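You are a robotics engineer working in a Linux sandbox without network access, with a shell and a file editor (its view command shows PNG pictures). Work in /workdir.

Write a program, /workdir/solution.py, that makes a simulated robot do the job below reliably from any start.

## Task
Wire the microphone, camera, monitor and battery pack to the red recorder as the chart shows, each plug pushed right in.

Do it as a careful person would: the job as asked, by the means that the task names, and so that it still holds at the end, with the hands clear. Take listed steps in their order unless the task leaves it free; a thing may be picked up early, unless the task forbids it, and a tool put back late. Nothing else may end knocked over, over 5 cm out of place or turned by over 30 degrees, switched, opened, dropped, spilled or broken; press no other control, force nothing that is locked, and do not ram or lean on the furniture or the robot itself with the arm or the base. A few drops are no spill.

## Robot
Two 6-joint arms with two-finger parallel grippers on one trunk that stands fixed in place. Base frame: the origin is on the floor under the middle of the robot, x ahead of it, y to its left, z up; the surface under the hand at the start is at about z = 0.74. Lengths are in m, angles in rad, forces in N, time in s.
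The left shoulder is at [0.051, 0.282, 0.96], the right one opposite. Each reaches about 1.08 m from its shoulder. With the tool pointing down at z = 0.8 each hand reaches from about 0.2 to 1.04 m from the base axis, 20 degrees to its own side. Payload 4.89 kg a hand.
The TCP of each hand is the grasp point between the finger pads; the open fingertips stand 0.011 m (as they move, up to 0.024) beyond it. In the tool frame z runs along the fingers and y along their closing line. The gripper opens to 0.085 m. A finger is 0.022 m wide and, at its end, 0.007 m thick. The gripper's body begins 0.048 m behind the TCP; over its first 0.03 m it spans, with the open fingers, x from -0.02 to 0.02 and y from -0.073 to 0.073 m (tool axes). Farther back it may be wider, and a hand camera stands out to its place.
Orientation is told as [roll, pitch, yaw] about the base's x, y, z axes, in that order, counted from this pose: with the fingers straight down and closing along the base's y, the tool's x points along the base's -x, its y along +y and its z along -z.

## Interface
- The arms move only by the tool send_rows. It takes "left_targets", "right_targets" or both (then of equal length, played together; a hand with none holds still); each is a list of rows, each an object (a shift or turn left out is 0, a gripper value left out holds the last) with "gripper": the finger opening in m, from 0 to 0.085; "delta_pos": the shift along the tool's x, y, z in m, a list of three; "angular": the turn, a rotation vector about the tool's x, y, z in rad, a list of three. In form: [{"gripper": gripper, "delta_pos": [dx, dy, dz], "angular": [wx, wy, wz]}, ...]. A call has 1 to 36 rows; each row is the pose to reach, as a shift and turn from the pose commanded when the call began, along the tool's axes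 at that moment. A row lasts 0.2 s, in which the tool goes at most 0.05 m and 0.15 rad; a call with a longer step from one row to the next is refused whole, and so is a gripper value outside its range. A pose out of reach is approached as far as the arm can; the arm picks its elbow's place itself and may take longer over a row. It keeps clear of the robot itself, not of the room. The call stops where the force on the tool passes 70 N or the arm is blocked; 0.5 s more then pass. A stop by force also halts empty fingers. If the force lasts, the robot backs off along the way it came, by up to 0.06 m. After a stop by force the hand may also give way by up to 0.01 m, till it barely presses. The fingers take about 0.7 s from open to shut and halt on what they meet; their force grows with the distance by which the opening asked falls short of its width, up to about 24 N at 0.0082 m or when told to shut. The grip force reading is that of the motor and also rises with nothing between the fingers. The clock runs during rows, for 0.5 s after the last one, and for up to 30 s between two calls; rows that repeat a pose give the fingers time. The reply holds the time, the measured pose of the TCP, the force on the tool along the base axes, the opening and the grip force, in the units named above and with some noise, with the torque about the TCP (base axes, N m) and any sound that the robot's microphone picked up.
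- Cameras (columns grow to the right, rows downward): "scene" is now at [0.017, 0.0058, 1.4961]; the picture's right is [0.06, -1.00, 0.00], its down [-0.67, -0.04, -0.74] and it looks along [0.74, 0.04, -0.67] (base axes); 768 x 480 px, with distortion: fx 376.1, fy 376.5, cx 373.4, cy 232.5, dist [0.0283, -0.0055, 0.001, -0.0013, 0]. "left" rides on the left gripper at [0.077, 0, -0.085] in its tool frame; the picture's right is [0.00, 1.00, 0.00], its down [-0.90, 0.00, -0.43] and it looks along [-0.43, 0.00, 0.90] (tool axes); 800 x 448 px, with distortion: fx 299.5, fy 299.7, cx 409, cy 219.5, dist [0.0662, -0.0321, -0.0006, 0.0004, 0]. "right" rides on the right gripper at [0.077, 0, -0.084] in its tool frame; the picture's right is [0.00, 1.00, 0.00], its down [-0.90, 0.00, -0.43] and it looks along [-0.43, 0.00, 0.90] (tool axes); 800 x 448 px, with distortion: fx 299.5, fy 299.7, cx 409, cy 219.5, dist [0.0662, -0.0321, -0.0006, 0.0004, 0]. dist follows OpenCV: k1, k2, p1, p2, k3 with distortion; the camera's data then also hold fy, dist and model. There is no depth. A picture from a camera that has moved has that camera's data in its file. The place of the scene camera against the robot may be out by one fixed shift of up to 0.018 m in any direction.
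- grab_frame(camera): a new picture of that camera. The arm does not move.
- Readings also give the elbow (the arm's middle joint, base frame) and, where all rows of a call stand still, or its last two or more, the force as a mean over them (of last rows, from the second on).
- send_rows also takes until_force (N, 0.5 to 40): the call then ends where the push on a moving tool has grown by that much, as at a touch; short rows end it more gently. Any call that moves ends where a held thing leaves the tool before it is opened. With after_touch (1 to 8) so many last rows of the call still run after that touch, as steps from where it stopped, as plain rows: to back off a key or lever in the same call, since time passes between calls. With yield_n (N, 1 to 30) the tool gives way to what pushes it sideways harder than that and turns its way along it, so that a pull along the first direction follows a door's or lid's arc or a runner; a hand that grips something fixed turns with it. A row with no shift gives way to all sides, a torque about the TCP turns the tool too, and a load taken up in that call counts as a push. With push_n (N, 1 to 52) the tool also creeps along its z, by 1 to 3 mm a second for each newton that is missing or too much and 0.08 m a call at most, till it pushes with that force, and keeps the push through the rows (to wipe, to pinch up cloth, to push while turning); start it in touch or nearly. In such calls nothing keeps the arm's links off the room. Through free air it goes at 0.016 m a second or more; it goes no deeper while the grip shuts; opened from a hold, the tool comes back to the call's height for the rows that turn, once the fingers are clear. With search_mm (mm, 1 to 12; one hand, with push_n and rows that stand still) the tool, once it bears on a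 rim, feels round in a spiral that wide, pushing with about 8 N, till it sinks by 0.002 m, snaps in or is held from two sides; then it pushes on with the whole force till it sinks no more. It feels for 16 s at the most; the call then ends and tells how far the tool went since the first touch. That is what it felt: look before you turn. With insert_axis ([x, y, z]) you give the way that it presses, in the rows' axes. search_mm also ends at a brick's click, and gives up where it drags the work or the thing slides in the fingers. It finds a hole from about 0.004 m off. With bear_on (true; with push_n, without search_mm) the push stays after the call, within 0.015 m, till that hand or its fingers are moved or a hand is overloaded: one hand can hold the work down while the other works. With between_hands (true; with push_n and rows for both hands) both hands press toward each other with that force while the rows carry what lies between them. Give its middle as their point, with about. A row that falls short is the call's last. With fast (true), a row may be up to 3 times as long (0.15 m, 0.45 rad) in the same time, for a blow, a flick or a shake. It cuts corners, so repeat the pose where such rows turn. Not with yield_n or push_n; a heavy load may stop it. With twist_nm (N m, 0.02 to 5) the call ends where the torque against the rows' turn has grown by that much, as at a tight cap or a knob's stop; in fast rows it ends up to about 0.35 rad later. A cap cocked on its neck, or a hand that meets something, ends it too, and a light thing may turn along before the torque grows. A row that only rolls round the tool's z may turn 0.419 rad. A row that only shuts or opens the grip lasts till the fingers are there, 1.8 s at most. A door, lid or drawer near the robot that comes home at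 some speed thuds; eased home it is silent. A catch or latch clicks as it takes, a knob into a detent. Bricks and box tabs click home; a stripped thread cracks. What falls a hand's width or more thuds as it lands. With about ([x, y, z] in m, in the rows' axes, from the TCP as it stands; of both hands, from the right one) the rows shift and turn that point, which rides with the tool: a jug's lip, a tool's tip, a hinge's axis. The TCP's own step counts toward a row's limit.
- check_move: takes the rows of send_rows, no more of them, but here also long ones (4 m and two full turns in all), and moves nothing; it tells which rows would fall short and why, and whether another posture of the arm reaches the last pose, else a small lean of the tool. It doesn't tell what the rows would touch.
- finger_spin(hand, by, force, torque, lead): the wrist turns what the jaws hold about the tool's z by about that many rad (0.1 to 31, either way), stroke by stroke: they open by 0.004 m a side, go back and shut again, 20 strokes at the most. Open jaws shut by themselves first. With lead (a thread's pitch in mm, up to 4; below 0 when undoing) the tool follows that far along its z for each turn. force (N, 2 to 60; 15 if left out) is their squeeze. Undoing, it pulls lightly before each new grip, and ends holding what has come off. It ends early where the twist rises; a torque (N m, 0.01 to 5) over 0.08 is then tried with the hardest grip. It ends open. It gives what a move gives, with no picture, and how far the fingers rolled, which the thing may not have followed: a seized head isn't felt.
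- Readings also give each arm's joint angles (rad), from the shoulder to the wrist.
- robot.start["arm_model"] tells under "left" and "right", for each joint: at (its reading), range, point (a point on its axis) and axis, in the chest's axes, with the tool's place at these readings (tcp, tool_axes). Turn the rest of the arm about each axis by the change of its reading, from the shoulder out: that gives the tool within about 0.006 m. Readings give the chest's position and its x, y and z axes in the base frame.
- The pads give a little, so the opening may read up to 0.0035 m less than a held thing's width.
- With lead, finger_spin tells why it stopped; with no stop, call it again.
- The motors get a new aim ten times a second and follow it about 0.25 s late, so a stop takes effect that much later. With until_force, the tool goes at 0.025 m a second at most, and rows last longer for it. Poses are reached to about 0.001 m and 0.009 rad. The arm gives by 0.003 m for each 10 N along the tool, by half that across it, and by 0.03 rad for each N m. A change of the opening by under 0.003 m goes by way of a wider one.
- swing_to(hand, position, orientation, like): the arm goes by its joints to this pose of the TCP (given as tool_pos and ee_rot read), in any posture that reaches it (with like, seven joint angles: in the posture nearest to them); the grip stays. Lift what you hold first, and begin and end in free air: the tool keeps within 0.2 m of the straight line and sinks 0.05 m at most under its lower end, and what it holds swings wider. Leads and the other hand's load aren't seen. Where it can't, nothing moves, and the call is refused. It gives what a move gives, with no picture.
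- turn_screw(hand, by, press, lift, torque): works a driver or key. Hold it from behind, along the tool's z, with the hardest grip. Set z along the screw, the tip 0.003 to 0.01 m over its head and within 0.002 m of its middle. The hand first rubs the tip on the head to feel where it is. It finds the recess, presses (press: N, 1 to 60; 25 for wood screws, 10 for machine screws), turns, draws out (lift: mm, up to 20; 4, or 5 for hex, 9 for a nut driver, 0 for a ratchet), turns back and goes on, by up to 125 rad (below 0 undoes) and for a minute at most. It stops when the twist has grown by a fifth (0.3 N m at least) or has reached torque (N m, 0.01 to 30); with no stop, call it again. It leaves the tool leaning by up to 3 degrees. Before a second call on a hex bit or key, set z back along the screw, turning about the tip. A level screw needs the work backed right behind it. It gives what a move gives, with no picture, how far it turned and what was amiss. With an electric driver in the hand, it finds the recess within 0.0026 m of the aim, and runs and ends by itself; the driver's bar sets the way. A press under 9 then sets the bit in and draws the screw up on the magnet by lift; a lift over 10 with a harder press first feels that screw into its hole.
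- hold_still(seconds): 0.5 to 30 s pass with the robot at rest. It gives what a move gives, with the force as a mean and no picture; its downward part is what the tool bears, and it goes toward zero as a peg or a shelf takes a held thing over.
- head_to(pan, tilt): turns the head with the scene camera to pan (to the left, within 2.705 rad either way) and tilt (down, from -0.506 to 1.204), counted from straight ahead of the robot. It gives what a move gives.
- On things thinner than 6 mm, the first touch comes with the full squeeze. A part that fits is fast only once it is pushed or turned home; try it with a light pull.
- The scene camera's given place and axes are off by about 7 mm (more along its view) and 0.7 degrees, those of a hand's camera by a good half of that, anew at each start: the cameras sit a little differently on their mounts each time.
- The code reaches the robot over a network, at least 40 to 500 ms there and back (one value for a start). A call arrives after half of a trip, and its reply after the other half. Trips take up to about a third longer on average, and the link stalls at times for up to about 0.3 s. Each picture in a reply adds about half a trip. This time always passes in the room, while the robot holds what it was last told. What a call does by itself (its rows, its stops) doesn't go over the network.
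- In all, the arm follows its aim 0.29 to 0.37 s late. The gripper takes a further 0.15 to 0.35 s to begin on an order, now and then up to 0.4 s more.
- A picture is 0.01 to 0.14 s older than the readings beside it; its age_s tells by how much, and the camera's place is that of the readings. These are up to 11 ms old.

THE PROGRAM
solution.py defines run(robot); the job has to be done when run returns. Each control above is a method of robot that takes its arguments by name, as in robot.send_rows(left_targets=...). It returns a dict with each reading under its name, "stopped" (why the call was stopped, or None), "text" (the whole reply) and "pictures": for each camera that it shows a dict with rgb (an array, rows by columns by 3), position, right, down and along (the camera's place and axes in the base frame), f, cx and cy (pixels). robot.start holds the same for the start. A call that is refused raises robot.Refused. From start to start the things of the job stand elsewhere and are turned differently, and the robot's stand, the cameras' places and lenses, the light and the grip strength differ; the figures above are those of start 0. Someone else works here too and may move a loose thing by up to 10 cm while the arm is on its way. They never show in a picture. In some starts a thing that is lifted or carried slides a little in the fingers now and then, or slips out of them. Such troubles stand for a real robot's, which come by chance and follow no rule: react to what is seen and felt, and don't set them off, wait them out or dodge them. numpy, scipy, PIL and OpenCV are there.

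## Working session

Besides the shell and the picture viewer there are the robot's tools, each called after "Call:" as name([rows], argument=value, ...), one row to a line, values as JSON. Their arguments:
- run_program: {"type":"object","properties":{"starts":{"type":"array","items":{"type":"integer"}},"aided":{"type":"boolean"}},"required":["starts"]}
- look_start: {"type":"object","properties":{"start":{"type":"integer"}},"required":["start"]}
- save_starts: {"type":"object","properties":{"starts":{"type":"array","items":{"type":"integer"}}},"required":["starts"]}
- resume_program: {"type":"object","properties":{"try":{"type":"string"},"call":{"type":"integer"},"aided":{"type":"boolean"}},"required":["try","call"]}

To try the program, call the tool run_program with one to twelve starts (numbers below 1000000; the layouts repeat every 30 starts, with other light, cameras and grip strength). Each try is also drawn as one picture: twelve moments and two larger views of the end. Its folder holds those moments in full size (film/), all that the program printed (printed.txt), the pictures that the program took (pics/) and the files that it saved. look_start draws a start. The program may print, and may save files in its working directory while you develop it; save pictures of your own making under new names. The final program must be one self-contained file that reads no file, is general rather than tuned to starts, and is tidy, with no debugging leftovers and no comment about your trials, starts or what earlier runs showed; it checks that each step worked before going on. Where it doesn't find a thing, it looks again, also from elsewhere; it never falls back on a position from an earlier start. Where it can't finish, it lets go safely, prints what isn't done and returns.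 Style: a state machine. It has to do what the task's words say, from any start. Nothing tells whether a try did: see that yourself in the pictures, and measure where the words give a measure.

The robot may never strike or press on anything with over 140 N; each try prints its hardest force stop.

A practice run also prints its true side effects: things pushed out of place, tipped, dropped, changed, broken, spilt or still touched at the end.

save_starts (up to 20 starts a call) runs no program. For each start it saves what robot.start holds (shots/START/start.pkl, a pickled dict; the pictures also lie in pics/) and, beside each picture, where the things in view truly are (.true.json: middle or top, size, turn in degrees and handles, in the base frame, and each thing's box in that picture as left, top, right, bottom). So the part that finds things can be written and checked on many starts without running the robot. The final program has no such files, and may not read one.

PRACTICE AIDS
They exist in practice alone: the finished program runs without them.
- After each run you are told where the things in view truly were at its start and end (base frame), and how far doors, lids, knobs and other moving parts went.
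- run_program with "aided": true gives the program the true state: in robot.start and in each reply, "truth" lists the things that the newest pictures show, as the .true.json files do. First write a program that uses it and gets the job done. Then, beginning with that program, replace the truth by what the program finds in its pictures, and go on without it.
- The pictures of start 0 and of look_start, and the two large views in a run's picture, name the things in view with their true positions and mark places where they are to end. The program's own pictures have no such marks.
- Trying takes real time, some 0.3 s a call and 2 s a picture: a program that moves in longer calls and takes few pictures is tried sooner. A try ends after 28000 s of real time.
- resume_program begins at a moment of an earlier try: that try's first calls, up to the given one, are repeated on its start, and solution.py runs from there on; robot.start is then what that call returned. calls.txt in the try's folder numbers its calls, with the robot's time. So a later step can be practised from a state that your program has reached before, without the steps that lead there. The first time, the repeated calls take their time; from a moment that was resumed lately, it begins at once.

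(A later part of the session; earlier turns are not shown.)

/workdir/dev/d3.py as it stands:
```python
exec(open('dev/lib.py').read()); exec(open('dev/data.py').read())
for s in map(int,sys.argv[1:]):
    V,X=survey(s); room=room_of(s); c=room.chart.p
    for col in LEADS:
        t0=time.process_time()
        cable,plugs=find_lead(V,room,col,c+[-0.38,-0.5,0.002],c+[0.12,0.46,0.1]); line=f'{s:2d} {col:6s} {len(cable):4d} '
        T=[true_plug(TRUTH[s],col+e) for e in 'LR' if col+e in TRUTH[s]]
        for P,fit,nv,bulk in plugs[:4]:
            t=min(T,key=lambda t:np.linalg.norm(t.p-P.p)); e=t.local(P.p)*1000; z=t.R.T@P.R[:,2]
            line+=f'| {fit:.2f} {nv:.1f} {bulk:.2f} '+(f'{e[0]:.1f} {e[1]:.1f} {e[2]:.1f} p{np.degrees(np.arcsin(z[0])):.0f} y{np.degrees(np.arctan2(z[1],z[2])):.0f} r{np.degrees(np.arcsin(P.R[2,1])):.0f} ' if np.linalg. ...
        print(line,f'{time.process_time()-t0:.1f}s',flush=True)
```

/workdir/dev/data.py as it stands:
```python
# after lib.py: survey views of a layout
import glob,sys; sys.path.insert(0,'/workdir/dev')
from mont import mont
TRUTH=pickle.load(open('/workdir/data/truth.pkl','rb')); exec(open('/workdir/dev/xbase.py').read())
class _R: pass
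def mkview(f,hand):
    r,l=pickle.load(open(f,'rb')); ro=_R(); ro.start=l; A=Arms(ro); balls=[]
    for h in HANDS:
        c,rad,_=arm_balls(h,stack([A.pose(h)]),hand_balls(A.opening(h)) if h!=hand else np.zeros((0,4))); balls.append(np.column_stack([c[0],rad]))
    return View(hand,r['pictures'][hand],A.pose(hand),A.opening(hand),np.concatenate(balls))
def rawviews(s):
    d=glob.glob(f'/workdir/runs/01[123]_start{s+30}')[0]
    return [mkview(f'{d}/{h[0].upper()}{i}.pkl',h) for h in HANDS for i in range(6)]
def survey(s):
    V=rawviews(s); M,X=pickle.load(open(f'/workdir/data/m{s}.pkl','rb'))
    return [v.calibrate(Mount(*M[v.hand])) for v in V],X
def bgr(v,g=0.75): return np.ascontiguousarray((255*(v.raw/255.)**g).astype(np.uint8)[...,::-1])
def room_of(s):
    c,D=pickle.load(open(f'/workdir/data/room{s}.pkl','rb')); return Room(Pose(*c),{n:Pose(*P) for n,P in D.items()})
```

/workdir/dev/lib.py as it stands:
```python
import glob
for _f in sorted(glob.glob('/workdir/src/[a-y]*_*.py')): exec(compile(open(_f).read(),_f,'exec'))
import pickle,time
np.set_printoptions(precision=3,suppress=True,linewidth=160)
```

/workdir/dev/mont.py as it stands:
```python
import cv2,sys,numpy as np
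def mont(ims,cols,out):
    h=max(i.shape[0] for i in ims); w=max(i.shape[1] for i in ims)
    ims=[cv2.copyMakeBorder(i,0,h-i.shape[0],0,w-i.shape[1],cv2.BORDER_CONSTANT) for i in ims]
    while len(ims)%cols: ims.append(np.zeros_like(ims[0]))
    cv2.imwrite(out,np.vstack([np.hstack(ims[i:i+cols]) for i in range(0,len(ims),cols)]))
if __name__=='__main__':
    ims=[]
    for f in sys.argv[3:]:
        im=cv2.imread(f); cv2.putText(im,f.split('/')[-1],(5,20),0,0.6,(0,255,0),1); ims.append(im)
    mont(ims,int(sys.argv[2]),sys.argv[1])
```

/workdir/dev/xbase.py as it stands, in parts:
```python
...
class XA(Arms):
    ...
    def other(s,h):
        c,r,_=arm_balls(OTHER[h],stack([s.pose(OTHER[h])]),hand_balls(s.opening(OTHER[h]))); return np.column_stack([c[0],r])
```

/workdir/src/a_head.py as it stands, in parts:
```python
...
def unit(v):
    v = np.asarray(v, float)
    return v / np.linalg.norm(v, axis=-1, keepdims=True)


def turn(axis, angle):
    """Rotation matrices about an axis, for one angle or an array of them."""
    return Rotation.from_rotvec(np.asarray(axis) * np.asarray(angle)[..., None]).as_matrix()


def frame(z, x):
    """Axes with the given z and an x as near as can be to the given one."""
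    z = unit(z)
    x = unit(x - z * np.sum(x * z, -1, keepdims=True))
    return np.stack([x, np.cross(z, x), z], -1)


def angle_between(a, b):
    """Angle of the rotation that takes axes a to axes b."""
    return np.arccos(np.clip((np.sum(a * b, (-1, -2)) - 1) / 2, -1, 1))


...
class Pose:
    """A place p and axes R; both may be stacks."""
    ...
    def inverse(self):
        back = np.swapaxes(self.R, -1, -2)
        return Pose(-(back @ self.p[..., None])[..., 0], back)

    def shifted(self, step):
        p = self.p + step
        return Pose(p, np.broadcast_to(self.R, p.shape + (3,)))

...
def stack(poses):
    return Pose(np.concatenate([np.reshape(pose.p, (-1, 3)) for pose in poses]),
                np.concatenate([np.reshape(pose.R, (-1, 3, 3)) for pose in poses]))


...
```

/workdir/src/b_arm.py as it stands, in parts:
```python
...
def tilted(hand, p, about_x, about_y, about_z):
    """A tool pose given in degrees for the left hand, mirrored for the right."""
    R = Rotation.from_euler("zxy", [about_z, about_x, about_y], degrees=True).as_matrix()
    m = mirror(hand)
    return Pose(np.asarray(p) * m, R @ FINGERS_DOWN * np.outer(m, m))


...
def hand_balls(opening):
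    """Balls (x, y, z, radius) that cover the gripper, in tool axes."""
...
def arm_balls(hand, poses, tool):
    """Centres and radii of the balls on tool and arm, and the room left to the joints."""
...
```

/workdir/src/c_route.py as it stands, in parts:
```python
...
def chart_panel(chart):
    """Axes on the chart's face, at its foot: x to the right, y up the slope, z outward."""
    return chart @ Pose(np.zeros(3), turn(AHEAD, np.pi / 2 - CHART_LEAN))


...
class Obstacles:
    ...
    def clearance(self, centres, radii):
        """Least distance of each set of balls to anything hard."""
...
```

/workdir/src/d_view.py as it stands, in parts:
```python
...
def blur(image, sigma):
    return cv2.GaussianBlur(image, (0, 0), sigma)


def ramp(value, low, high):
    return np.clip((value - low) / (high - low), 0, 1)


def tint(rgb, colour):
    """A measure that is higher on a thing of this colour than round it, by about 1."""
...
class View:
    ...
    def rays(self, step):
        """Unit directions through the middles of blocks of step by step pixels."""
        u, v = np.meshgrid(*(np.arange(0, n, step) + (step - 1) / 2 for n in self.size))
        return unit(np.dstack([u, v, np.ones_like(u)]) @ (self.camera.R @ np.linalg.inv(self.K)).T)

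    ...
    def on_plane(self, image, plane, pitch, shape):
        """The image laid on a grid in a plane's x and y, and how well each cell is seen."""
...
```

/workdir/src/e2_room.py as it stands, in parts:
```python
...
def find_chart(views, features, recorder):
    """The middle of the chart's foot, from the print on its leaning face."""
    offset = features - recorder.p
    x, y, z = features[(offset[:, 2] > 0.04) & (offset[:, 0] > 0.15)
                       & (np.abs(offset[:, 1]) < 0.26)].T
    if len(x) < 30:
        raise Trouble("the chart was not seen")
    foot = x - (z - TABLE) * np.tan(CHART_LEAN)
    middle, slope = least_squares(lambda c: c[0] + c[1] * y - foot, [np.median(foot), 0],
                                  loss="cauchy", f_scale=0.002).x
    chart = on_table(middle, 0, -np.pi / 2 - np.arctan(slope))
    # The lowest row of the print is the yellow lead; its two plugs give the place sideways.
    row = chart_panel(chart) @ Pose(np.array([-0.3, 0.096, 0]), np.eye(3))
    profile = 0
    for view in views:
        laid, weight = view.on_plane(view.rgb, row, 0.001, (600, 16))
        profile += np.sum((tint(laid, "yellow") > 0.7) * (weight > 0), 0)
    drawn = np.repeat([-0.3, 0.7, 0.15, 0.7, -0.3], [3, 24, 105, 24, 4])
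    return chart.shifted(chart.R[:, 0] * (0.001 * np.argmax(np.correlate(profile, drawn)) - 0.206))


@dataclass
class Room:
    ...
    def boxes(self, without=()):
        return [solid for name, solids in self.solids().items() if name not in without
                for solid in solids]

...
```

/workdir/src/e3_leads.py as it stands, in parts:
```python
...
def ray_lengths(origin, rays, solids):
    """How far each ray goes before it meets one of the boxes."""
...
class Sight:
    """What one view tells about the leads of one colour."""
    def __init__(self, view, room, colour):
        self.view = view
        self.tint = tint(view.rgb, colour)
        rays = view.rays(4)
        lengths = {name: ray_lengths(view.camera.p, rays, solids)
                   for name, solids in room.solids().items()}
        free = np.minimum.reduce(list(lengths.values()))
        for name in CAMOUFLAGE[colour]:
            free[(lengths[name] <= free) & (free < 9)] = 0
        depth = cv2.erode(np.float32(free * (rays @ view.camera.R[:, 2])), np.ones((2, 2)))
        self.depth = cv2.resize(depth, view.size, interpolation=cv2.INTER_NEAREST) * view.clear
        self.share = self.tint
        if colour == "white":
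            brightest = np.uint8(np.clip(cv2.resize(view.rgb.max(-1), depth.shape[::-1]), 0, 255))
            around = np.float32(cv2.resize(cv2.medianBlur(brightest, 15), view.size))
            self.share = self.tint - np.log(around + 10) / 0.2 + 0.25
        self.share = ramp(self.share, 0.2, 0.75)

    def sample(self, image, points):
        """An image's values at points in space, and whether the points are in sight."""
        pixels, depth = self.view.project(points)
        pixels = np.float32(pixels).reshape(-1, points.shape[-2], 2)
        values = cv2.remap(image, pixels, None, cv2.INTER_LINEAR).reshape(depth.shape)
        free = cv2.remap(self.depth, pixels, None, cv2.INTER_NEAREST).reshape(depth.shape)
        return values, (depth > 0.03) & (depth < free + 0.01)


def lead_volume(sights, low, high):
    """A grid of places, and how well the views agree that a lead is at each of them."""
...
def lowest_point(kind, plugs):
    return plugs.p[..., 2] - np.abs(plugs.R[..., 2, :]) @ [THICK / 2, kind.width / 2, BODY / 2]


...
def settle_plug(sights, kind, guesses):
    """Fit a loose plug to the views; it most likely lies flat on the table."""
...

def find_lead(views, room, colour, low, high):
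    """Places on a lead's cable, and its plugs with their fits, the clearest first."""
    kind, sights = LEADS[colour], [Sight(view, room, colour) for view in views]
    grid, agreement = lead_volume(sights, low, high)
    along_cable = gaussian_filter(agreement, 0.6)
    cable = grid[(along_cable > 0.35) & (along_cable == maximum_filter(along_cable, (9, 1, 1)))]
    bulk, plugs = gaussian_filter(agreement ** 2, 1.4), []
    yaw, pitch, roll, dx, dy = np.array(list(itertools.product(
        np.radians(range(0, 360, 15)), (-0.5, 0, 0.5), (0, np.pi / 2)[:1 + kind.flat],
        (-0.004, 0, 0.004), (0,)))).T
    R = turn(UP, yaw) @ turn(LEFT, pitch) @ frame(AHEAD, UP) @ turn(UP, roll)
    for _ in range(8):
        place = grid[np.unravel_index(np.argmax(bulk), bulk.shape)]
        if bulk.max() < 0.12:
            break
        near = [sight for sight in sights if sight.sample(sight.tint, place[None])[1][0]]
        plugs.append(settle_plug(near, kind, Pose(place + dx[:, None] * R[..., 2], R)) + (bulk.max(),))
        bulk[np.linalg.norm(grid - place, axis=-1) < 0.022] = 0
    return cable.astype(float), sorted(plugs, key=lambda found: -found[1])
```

View /workdir/view/a.png

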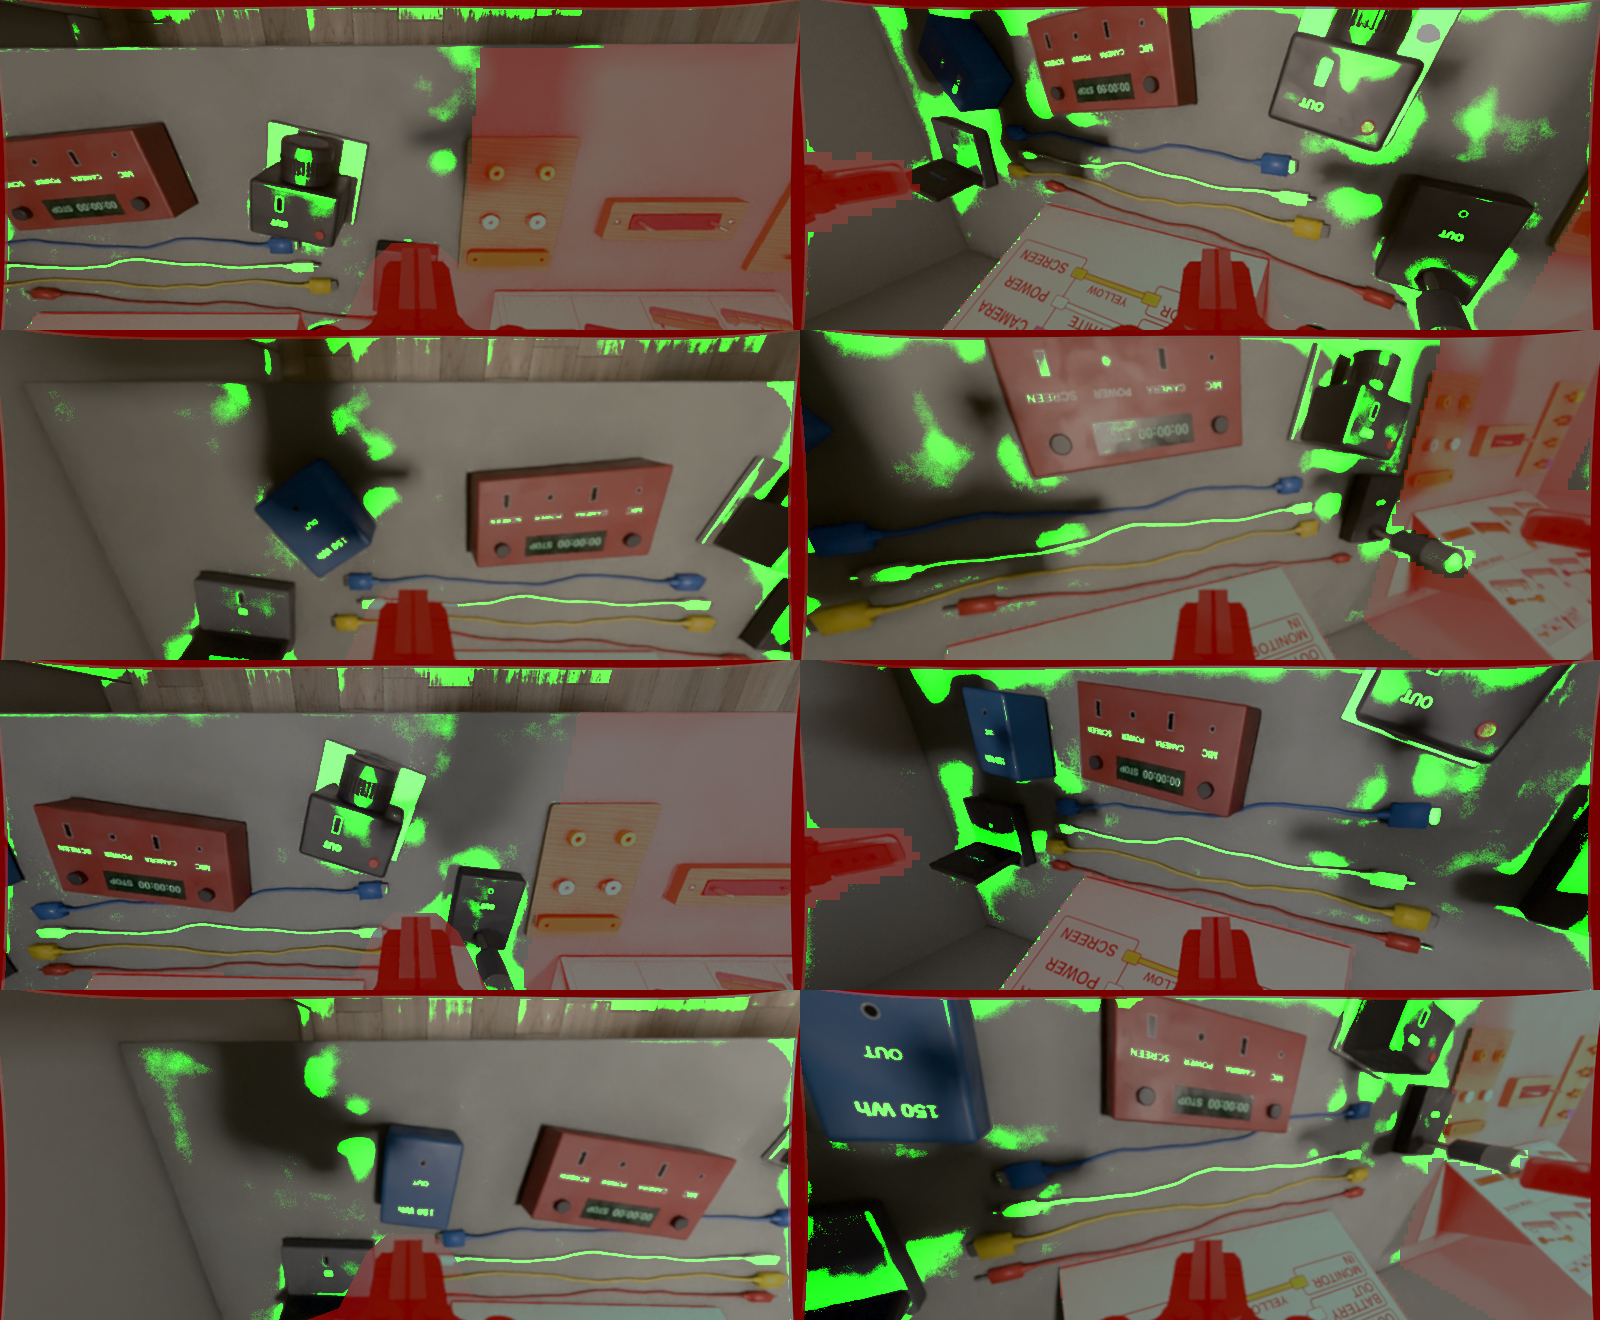

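```bash
cd /workdir; python3 - <<'E'
s=open('src/e3_leads.py').read()
a=s.index('        self.share = self.tint\n'); b=s.index('    def sample(')
s=s[:a]+'''        self.share = ramp(self.tint - (self.surround(rays) if colour == "white" else 0), 0.2, 0.75)

    def surround(self, rays):
        """The brightness that is left where all light things as narrow as a plug are taken away."""
        view = self.view
        depth = (view.camera.p[2] - TABLE) / np.maximum(-rays[..., 2], 0.1) * (rays @ view.camera.R[:, 2])
        width = cv2.resize(np.float32(0.02 * view.K[0, 0] / np.maximum(depth, 0.05)), view.size)
        brightest = blur(np.maximum.reduce(cv2.split(view.rgb)), 1.0)
        brightest = around = cv2.morphologyEx(brightest, cv2.MORPH_CLOSE, np.ones((7, 7)))
        for least, size in ((0, 13), (13, 19), (19, 27), (27, 39), (39, 55)):
            opened = cv2.morphologyEx(brightest, cv2.MORPH_OPEN, np.ones((size, size)))
            around = np.where(width > least, opened, around)
        return np.log(around + 10) / 0.2

'''+s[b:]
a=s.index('def find_lead(')
s=s[:a]+'''def plug_guesses(kind, place):
    yaw, pitch, roll, slide = np.array(list(itertools.product(
        np.radians(range(0, 360, 15)), (-0.5, 0, 0.5), (0, np.pi / 2)[:1 + kind.flat],
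        (-0.004, 0, 0.004)))).T
    R = turn(UP, yaw) @ turn(LEFT, pitch) @ frame(AHEAD, UP) @ turn(UP, roll)
    raised = Pose(place + slide[:, None] * R[..., 2], R)
    lying = raised[pitch == 0]
    return stack([raised, lying.shifted(np.outer(TABLE - lowest_point(kind, lying), UP))])


def find_lead(views, room, colour, low, high):
    """Places on a lead's cable, and its plugs with their fits, the clearest first."""
    kind, sights = LEADS[colour], [Sight(view, room, colour) for view in views]
    grid, agreement = lead_volume(sights, low, high)
    marked = agreement > 0.2
    agreement[marked] *= Obstacles(room.boxes(["table"])).clearance(grid[marked][:, None], 0) > 0.002
    along_cable = gaussian_filter(agreement, 0.6)
    cable = grid[(along_cable > 0.4) & (along_cable == maximum_filter(along_cable, (9, 1, 1)))]
    bulk, plugs = gaussian_filter(agreement ** 2, 1.4), []
    for _ in range(8):
        place = grid[np.unravel_index(np.argmax(bulk), bulk.shape)]
        if bulk.max() < 0.15:
            break
        near = [sight for sight in sights if sight.sample(sight.tint, place[None])[1][0]]
        plug, fit, count = settle_plug(near, kind, plug_guesses(kind, place))
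        if all(np.linalg.norm(plug.p - other[0].p) > 0.02 for other in plugs):
            plugs.append((plug, fit, count, bulk.max()))
        bulk[np.linalg.norm(grid - place, axis=-1) < 0.028] = 0
    return cable.astype(float), sorted(plugs, key=lambda found: -found[1])


'''
open('src/e3_leads.py','w').write(s)
s=open('src/e2_room.py').read()
s=s.replace('''    profile = 0
''','''    votes, voters = 0, 2
''').replace('''        profile += np.sum((tint(laid, "yellow") > 0.7) * (weight > 0), 0)
''','''        votes, voters = votes + (tint(laid, "yellow") > 0.7) * (weight > 0), voters + (weight > 0)
    profile = np.sum((votes / voters) ** 2, 0)
''')
open('src/e2_room.py','w').write(s)
E
cat > dev/d4.py <<'E'
exec(open('dev/lib.py').read()); exec(open('dev/data.py').read())
ims=[]
for s in map(int,sys.argv[1:]):
    V,X=survey(s); r=room_of(s); c=find_chart(V,X,r.devices['recorder']); print(s,c.p[:2],TRUTH[s]['chart'])
    pickle.dump(((c.p,c.R),{n:(P.p,P.R) for n,P in r.devices.items()}),open(f'data/room{s}.pkl','wb'))
    pl=chart_panel(c)@Pose(np.array([-0.3,0.0,0]),np.eye(3)); t=w=1e-6
    for v in V:
        l,k=v.on_plane(v.rgb,pl,0.001,(600,160)); t=t+l*k[...,None]; w=w+k[...,None]
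    ims.append(np.uint8(np.clip(t/w,0,255))[::-1,:,::-1])
mont(ims,3,'view/a.png')
E
python3 dev/d4.py 13 26 29 7 11 24 0 8 6;  python3 dev/d3.py 0 3
```

```text
13 [ 1.044 -0.055] (1.0458, -0.015, -89.9)
26 [ 1.045 -0.077] (1.0437, -0.015, -90.1)
29 [ 0.946 -0.037] (0.9459, -0.037, -90.1)
7 [ 1.048 -0.095] (1.049, -0.094, -90.4)
11 [ 1.049 -0.081] (1.05, -0.081, -89.3)
24 [ 0.996 -0.1  ] (0.997, -0.1, -89.8)
0 [ 0.94  -0.004] (0.9394, -0.004, -91.8)
8 [ 1.046 -0.065] (1.0458, -0.065, -90.0)
6 [ 0.942 -0.109] (0.9418, -0.109, -89.2)
 0 blue    813 | 0.57 7.2 0.99 0.7 -0.1 -0.5 p2 y-1 r-1 | 0.57 5.5 0.99 0.5 -1.5 -1.4 p1 y-1 r0 | 0.33 7.0 0.46 X | 0.31 3.1 0.39 X  12.5s
 0 yellow 1573 | 0.62 7.0 1.00 0.0 -1.5 -0.9 p0 y1 r-0 | 0.60 6.9 1.00 0.3 -0.1 -0.3 p1 y-1 r-0 | 0.31 7.0 0.44 X | 0.29 6.5 0.42 X  12.4s
 0 white  2048 | 0.84 6.9 0.87 1.9 -0.1 -0.7 p0 y-3 r0 | 0.74 6.9 0.83 1.2 -0.9 -0.6 p-0 y-0 r-0 | 0.53 2.3 0.35 X | 0.47 3.0 0.39 X  12.2s
 0 red    2101 | 0.59 6.9 0.96 0.1 -1.2 -0.8 p0 y2 r-0 | 0.59 6.9 0.96 -0.0 0.0 -0.1 p0 y-2 r0 | 0.38 4.1 0.43 X | 0.34 5.3 0.45 X  12.3s
 3 blue    938 | 0.61 6.0 0.99 0.1 -0.1 0.2 p0 y0 r-0 | 0.60 3.9 0.99 -0.0 0.0 -0.4 p0 y1 r0 | 0.34 4.5 0.39 X | 0.23 6.0 0.36 X  8.9s
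 3 yellow 1540 | 0.61 7.0 0.98 0.0 -0.3 0.6 p0 y2 r0 | 0.54 4.7 1.00 -0.0 0.5 0.2 p0 y-0 r0 | 0.38 7.0 0.46 X | 0.21 5.7 0.49 X  7.5s
 3 white  1861 | 0.79 7.0 0.88 0.3 0.7 0.1 p1 y2 r0 | 0.75 4.0 0.52 0.1 -0.6 -2.1 p-0 y-3 r0 | 0.61 1.5 0.31 X | 0.46 2.5 0.51 X  8.4s
 3 red    1581 | 0.55 7.0 0.95 0.0 -0.2 0.2 p-0 y-1 r-0 | 0.51 4.9 0.96 0.0 -0.2 0.3 p0 y3 r0 | 0.28 5.8 0.39 X | 0.27 6.9 0.39 X  9.5s
```

View /workdir/view/a.png

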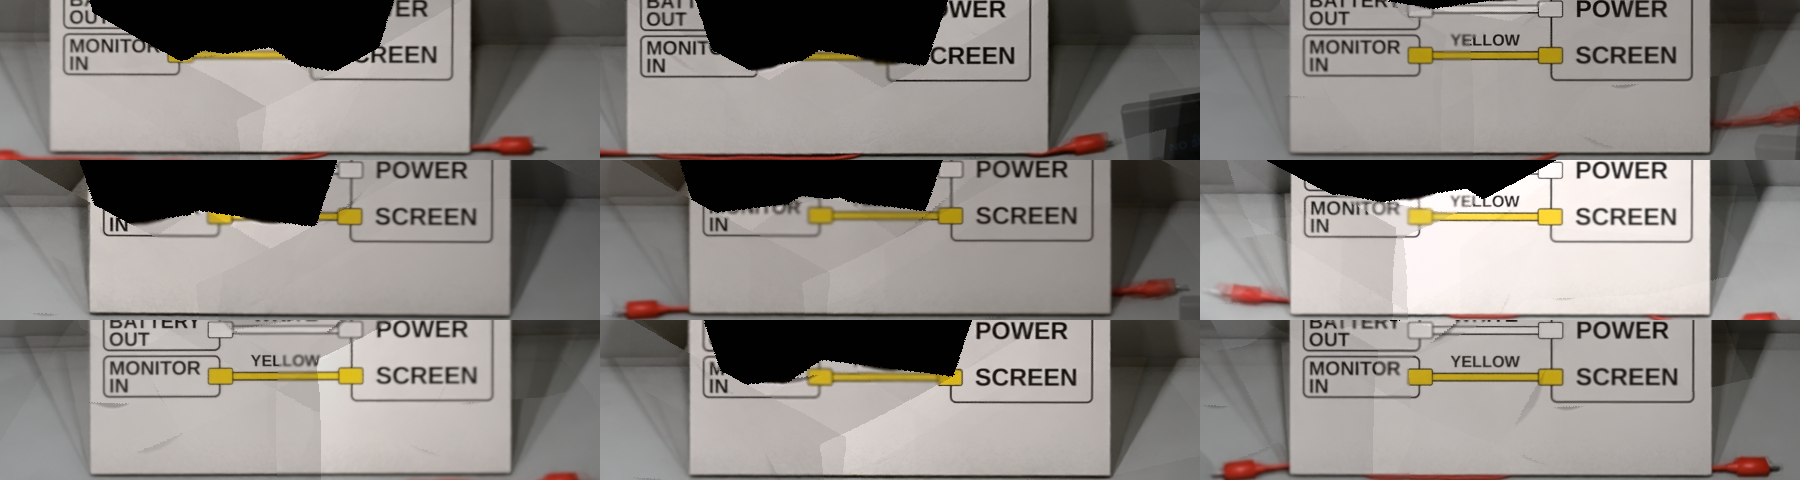

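```bash
cd /workdir; python3 - <<'E'
s=open('src/e2_room.py').read()
a=s.index('    # The lowest row'); b=s.index('@dataclass')
s=s[:a]+'''    # Its light edges give its place sideways.
    strip = chart_panel(chart) @ Pose(np.array([-0.4, 0.02, 0]), np.eye(3))
    steps, weights = 0, 1e-3
    for view in views:
        laid, weight = view.on_plane(tint(view.rgb, "white"), strip, 0.001, (800, 60))
        weight = np.minimum(weight[:, 6:], weight[:, :-6])
        steps += np.sum(weight * np.tanh(laid[:, 6:] - laid[:, :-6]), 0)
        weights += weight.sum(0)
    steps, width = steps / weights, round(1000 * CHART_WIDTH)
    edge = 0.001 * np.argmax(gaussian_filter(steps[:-width] - steps[width:], 2)) - 0.397
    return chart.shifted(chart.R[:, 0] * (edge + CHART_WIDTH / 2))


'''+s[b:]
open('src/e2_room.py','w').write(s)
E
(python3 dev/d4.py `seq 0 14` >/tmp/a & python3 dev/d4.py `seq 15 29` >/tmp/b; wait; paste /tmp/a /tmp/b);  (python3 dev/d3.py `seq 1 2 29` >/tmp/a & python3 dev/d3.py `seq 2 2 29` >/tmp/b; wait; cat /tmp/a /tmp/b | sort -n | cut -c1-150 >/tmp/c)
```

```text
0 [ 0.94  -0.004] (0.9394, -0.004, -91.8)	15 [ 0.942 -0.011] (0.9413, -0.011, -89.3)
1 [ 0.948 -0.025] (0.9473, -0.025, -90.5)	16 [ 0.947 -0.015] (0.9466, -0.015, -90.2)
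2 [ 0.945 -0.115] (0.9458, -0.115, -89.8)	17 [ 0.995 -0.065] (0.995, -0.065, -89.8)
3 [ 0.945 -0.109] (0.9445, -0.109, -90.3)	18 [0.939 0.003] (0.9387, 0.003, -91.1)
4 [ 0.996 -0.016] (0.9966, -0.016, -89.9)	19 [ 0.947 -0.065] (0.9469, -0.065, -90.3)
5 [ 0.937 -0.008] (0.9375, -0.008, -89.9)	20 [0.944 0.003] (0.9444, 0.003, -92.2)
6 [ 0.942 -0.109] (0.9418, -0.109, -89.2)	21 [ 0.946 -0.014] (0.9463, -0.014, -90.0)
7 [ 1.048 -0.095] (1.049, -0.094, -90.4)	22 [ 0.986 -0.01 ] (0.9861, -0.01, -90.3)
8 [ 1.046 -0.065] (1.0458, -0.065, -90.0)	23 [ 0.986 -0.054] (0.9853, -0.054, -89.4)
9 [ 0.935 -0.005] (0.9357, -0.005, -89.8)	24 [ 0.996 -0.1  ] (0.997, -0.1, -89.8)
10 [0.949 0.002] (0.9493, 0.002, -90.7)	25 [ 0.997 -0.115] (0.9967, -0.115, -89.8)
11 [ 1.049 -0.081] (1.05, -0.081, -89.3)	26 [ 1.045 -0.014] (1.0437, -0.015, -90.1)
12 [ 0.946 -0.015] (0.9456, -0.015, -90.1)	27 [ 0.947 -0.015] (0.9458, -0.015, -90.3)
13 [ 1.044 -0.015] (1.0458, -0.015, -89.9)	28 [ 0.945 -0.015] (0.9441, -0.015, -89.9)
14 [ 0.945 -0.114] (0.9448, -0.115, -90.0)	29 [ 0.946 -0.037] (0.9459, -0.037, -90.1)
Still running in the background as job /tmp/bash_jobs.1000/9fa6cc160b80 (pid 4883).
```

```bash
cd /workdir; python3 - <<'E'
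import re,numpy as np,collections
T=collections.defaultdict(list);F=collections.defaultdict(list)
for l in open('/tmp/c'):
    p=l.split('|'); s,col=p[0].split()[:2]; n=0; bad=False
    for i,q in enumerate(p[1:]):
        w=q.split()
        if len(w)<4: continue
        if w[3]=='X': F[col].append([float(x) for x in w[:3]]); bad|=i<2
        elif len(w)>=9:
            v=[float(re.sub('[pyr]','',x)) for x in w[:9]]; T[col].append(v); n+=1; bad|=max(map(abs,v[3:6]))>2.5 or abs(v[6])>6 or abs(v[7])>8 or abs(v[8])>8
    if bad or n!=2: print(l.rstrip())
np.set_printoptions(precision=2,suppress=True)
for c in T: t=np.array(T[c]); f=np.array(F[c]); print(c,len(t),np.percentile(t[:,0],[0,5,50]),np.percentile(t[:,2],[0,5,50]),t[:,3:].mean(0),t[:,3:].std(0),'false',np.percentile(f[:,0],[50,90,100]),np.percentile(f[:,2],[50,90,100]))
E
```

```text
 2 white  1914 | 0.80 7.0 0.86 2.1 -0.3 -0.4 p-3 y3 r0 | 0.75 3.7 0.70 0.2 0.5 -2.6 p-1 y-2 r-0 | 0.47 3.2 0.68 X | 0.42 2.6 0.39 X  10.7s
 6 yellow 1560 | 0.62 7.0 0.99 0.3 0.0 -1.1 p1 y0 r1 | 0.56 4.6 1.00 0.1 -0.4 3.1 p0 y-1 r0 | 0.30 5.3 0.46 X | 0.29 5.3 0.44 X  10.2s
13 white  2088 | 0.83 7.0 0.88 2.7 -0.4 -0.7 p0 y-4 r0 | 0.79 7.0 0.85 2.7 0.8 -1.3 p-6 y7 r0 | 0.47 2.1 0.47 X | 0.32 4.3 0.54 X  11.6s
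15 blue    901 | 0.62 4.8 0.99 1.1 -0.6 -2.1 p3 y0 r1 | 0.61 5.3 0.99 3.7 -0.1 -1.9 p-0 y0 r-0 | 0.34 5.5 0.40 X | 0.29 1.8 0.40 X  10.9s
15 white  1546 | 0.81 7.0 0.80 4.1 -0.4 -2.1 p0 y-3 r0 | 0.75 7.2 0.74 3.5 0.1 -1.4 p-0 y2 r0 | 0.46 2.1 0.61 X | 0.41 2.0 0.28 X  10.9s
17 white  2321 | 0.84 7.0 0.78 1.0 -0.7 -2.0 p-4 y-4 r-0 | 0.76 6.9 0.71 2.8 1.2 -0.1 p0 y4 r-0 | 0.50 4.0 0.32 X | 0.45 2.2 0.57 X  11.5s
18 white  1691 | 0.82 6.3 0.86 0.4 -0.4 0.2 p1 y-2 r-0 | 0.71 4.0 0.72 6.9 -0.3 1.9 p-30 y6 r-2 | 0.47 2.7 0.94 X | 0.41 2.9 0.37 X  11.0s
22 white  2053 | 0.85 7.0 0.88 2.7 -1.3 -0.5 p0 y-4 r0 | 0.72 7.2 0.84 2.1 0.2 -0.8 p-0 y3 r-0 | 0.47 4.0 0.41 X | 0.47 4.0 0.36 X  11.5s
23 red     976 | 0.55 7.0 0.96 -0.3 -0.6 -0.6 p8 y3 r-0 | 0.52 6.4 0.97 0.1 1.4 -0.6 p-0 y-1 r-0 | 0.28 6.1 0.40 X | 0.27 2.2 0.64 X  10.1s
blue 58 [0.51 0.54 0.6 ] [0.88 0.98 0.99] [ 0.44  0.02 -0.55  1.07  0.   -0.02] [0.67 0.63 0.89 1.38 0.79 0.71] false [0.28 0.33 0.35] [0.39 0.43 0.66]
red 58 [0.49 0.51 0.55] [0.94 0.95 0.97] [-0.01 -0.03 -0.17  0.45 -0.12  0.  ] [0.41 0.66 0.75 1.19 2.34 0.  ] false [0.31 0.35 0.39] [0.46 0.59 0.7 ]
white 58 [0.66 0.71 0.79] [0.33 0.51 0.84] [ 1.19  0.07 -0.27 -1.16  0.21  0.  ] [1.2  0.86 1.09 4.16 3.25 0.32] false [0.47 0.61 0.67] [0.41 0.66 0.94]
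yellow 58 [0.54 0.55 0.61] [0.96 0.98 1.  ] [ 0.28 -0.03 -0.18  0.62  0.19  0.05] [0.35 0.62 0.89 0.93 1.25 0.78] false [0.29 0.33 0.49] [0.47 0.54 0.77]
```

```bash
cd /workdir; cat > dev/lk.py <<'E'
exec(open('dev/lib.py').read()); exec(open('dev/data.py').read())
rng=np.random.default_rng(0)
V,_=survey(0); v0=V[0]; camrel=v0.tool.inverse()@v0.camera; clear=v0.clear&V[1].clear&V[5].clear
N=5000
C=np.column_stack([rng.uniform(-0.36,0.0,N),rng.uniform(0.13,0.42,N),rng.uniform(1.0,1.05,N),rng.uniform(-30,30,N),rng.uniform(-30,30,N),rng.uniform(-100,100,N)])
C[:,:3]=C[:,:3].round(2); C[:,3:]=(C[:,3:]/5).round()*5
S=[0,2,7,13,17,25,19,8]; rooms=[room_of(s) for s in S]
def poses(h,room,C):
    P=stack([tilted(h,c[:3],*c[3:]) for c in C]); return P.shifted(room.chart.p*[1,1,0])
base={h:stack([tilted(h,c[:3],*c[3:]) for c in C]) for h in HANDS}
ok=np.ones(N,bool)
for r in rooms:
    for h in HANDS:
        P=base[h].shifted(r.chart.p*[1,1,0]); c,rad,rm=arm_balls(h,P,hand_balls(0))
        ok&=(rm>0.004)&(Obstacles(r.boxes()).clearance(c,rad)>0.02)&((SIDE[h]*(c[...,1]-r.chart.p[1])-rad).min(1)>0.05)
print(ok.sum()); idx=np.nonzero(ok)[0][:900]
T=np.vstack([np.column_stack([rng.uniform(-0.2,0.02,50),rng.uniform(0.15,0.32,50),np.full(50,0.747)]),np.column_stack([rng.uniform(-0.32,-0.02,40),rng.uniform(0,0.38,40),np.full(40,0.747)]),np.column_stack([rng.uniform(-0.32,-0.05,30),rng.uniform(0,0.38,30),rng.uniform(0.8,0.9,30)])])
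T=np.vstack([T[::2],T[1::2]*[1,-1,1]]); I=[]
for r in rooms:
    X=T+r.chart.p*[1,1,0]; X=X[Obstacles(r.boxes(['table'])).clearance(X[:,None],0)>0.012]; info=0; B=r.boxes(['table','walls'])
    for h in HANDS:
        cam=base[h][idx].shifted(r.chart.p*[1,1,0])@camrel
        d=X[None]-cam.p[:,None]; q=(d@cam.R)@v0.K.T; uv=np.int32(q[...,:2]/np.maximum(q[...,2:],1e-3)); dist=np.linalg.norm(d,axis=-1); d=unit(d)
        vis=(uv[...,0]>15)&(uv[...,0]<785)&(uv[...,1]>15)&(uv[...,1]<433); uv[~vis]=0; vis&=cv2.erode(np.uint8(clear),np.ones((25,25)))[uv[...,1],uv[...,0]]>0
        vis&=ray_lengths(cam.p[:,None],d,B)>dist
        info=info+(vis/dist**3)[...,None,None]*(np.eye(3)-d[...,:,None]*d[...,None,:])
    I.append(np.float32(info))
I=np.concatenate(I,1); print(I.shape)
def val(M):
    M=M+0.3*np.eye(3,dtype=np.float32); a,b,c,d,e,f=M[...,0,0],M[...,1,1],M[...,2,2],M[...,0,1],M[...,0,2],M[...,1,2]
    det=a*b*c+2*d*e*f-a*f*f-b*e*e-c*d*d; return np.sqrt((a*b-d*d+a*c-e*e+b*c-f*f)/det)
def travel(k): return angle_between(base['left'].R[idx],base['left'].R[idx[k]])
sel=[]
for n in (3,6):
    fixed=len(sel)
    while len(sel)<n: sel.append(int(np.argmin(val(I+I[sel].sum(0)).mean(1))))
    for it in range(3):
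        for j in range(fixed,n):
            o=sel[:j]+sel[j+1:]; sel[j]=int(np.argmin(val(I+I[o].sum(0)).mean(1)+0.004*sum(travel(k) for k in o)/len(o)))
    e=val(I[sel].sum(0)); print(n,e.mean(),np.percentile(e,[50,90,99])); print(C[idx[sel]])
E
python3 dev/lk.py
```

```text
1840
(900, 816, 3, 3)
3 0.35763958 [0.35  0.422 0.74 ]
[[ -0.3    0.17   1.02 -10.   -25.    -5.  ]
 [ -0.18   0.22   1.01 -20.     5.    20.  ]
 [ -0.06   0.3    1.01  -5.   -30.   -85.  ]]
6 0.2373996 [0.237 0.309 0.359]
[[ -0.3    0.17   1.02 -10.   -25.    -5.  ]
 [ -0.18   0.22   1.01 -20.     5.    20.  ]
 [ -0.06   0.3    1.01  -5.   -30.   -85.  ]
 [ -0.17   0.36   1.     0.   -10.   -50.  ]
 [ -0.04   0.17   1.   -25.   -30.   -80.  ]
 [ -0.27   0.15   1.    -5.   -15.   -15.  ]]
```

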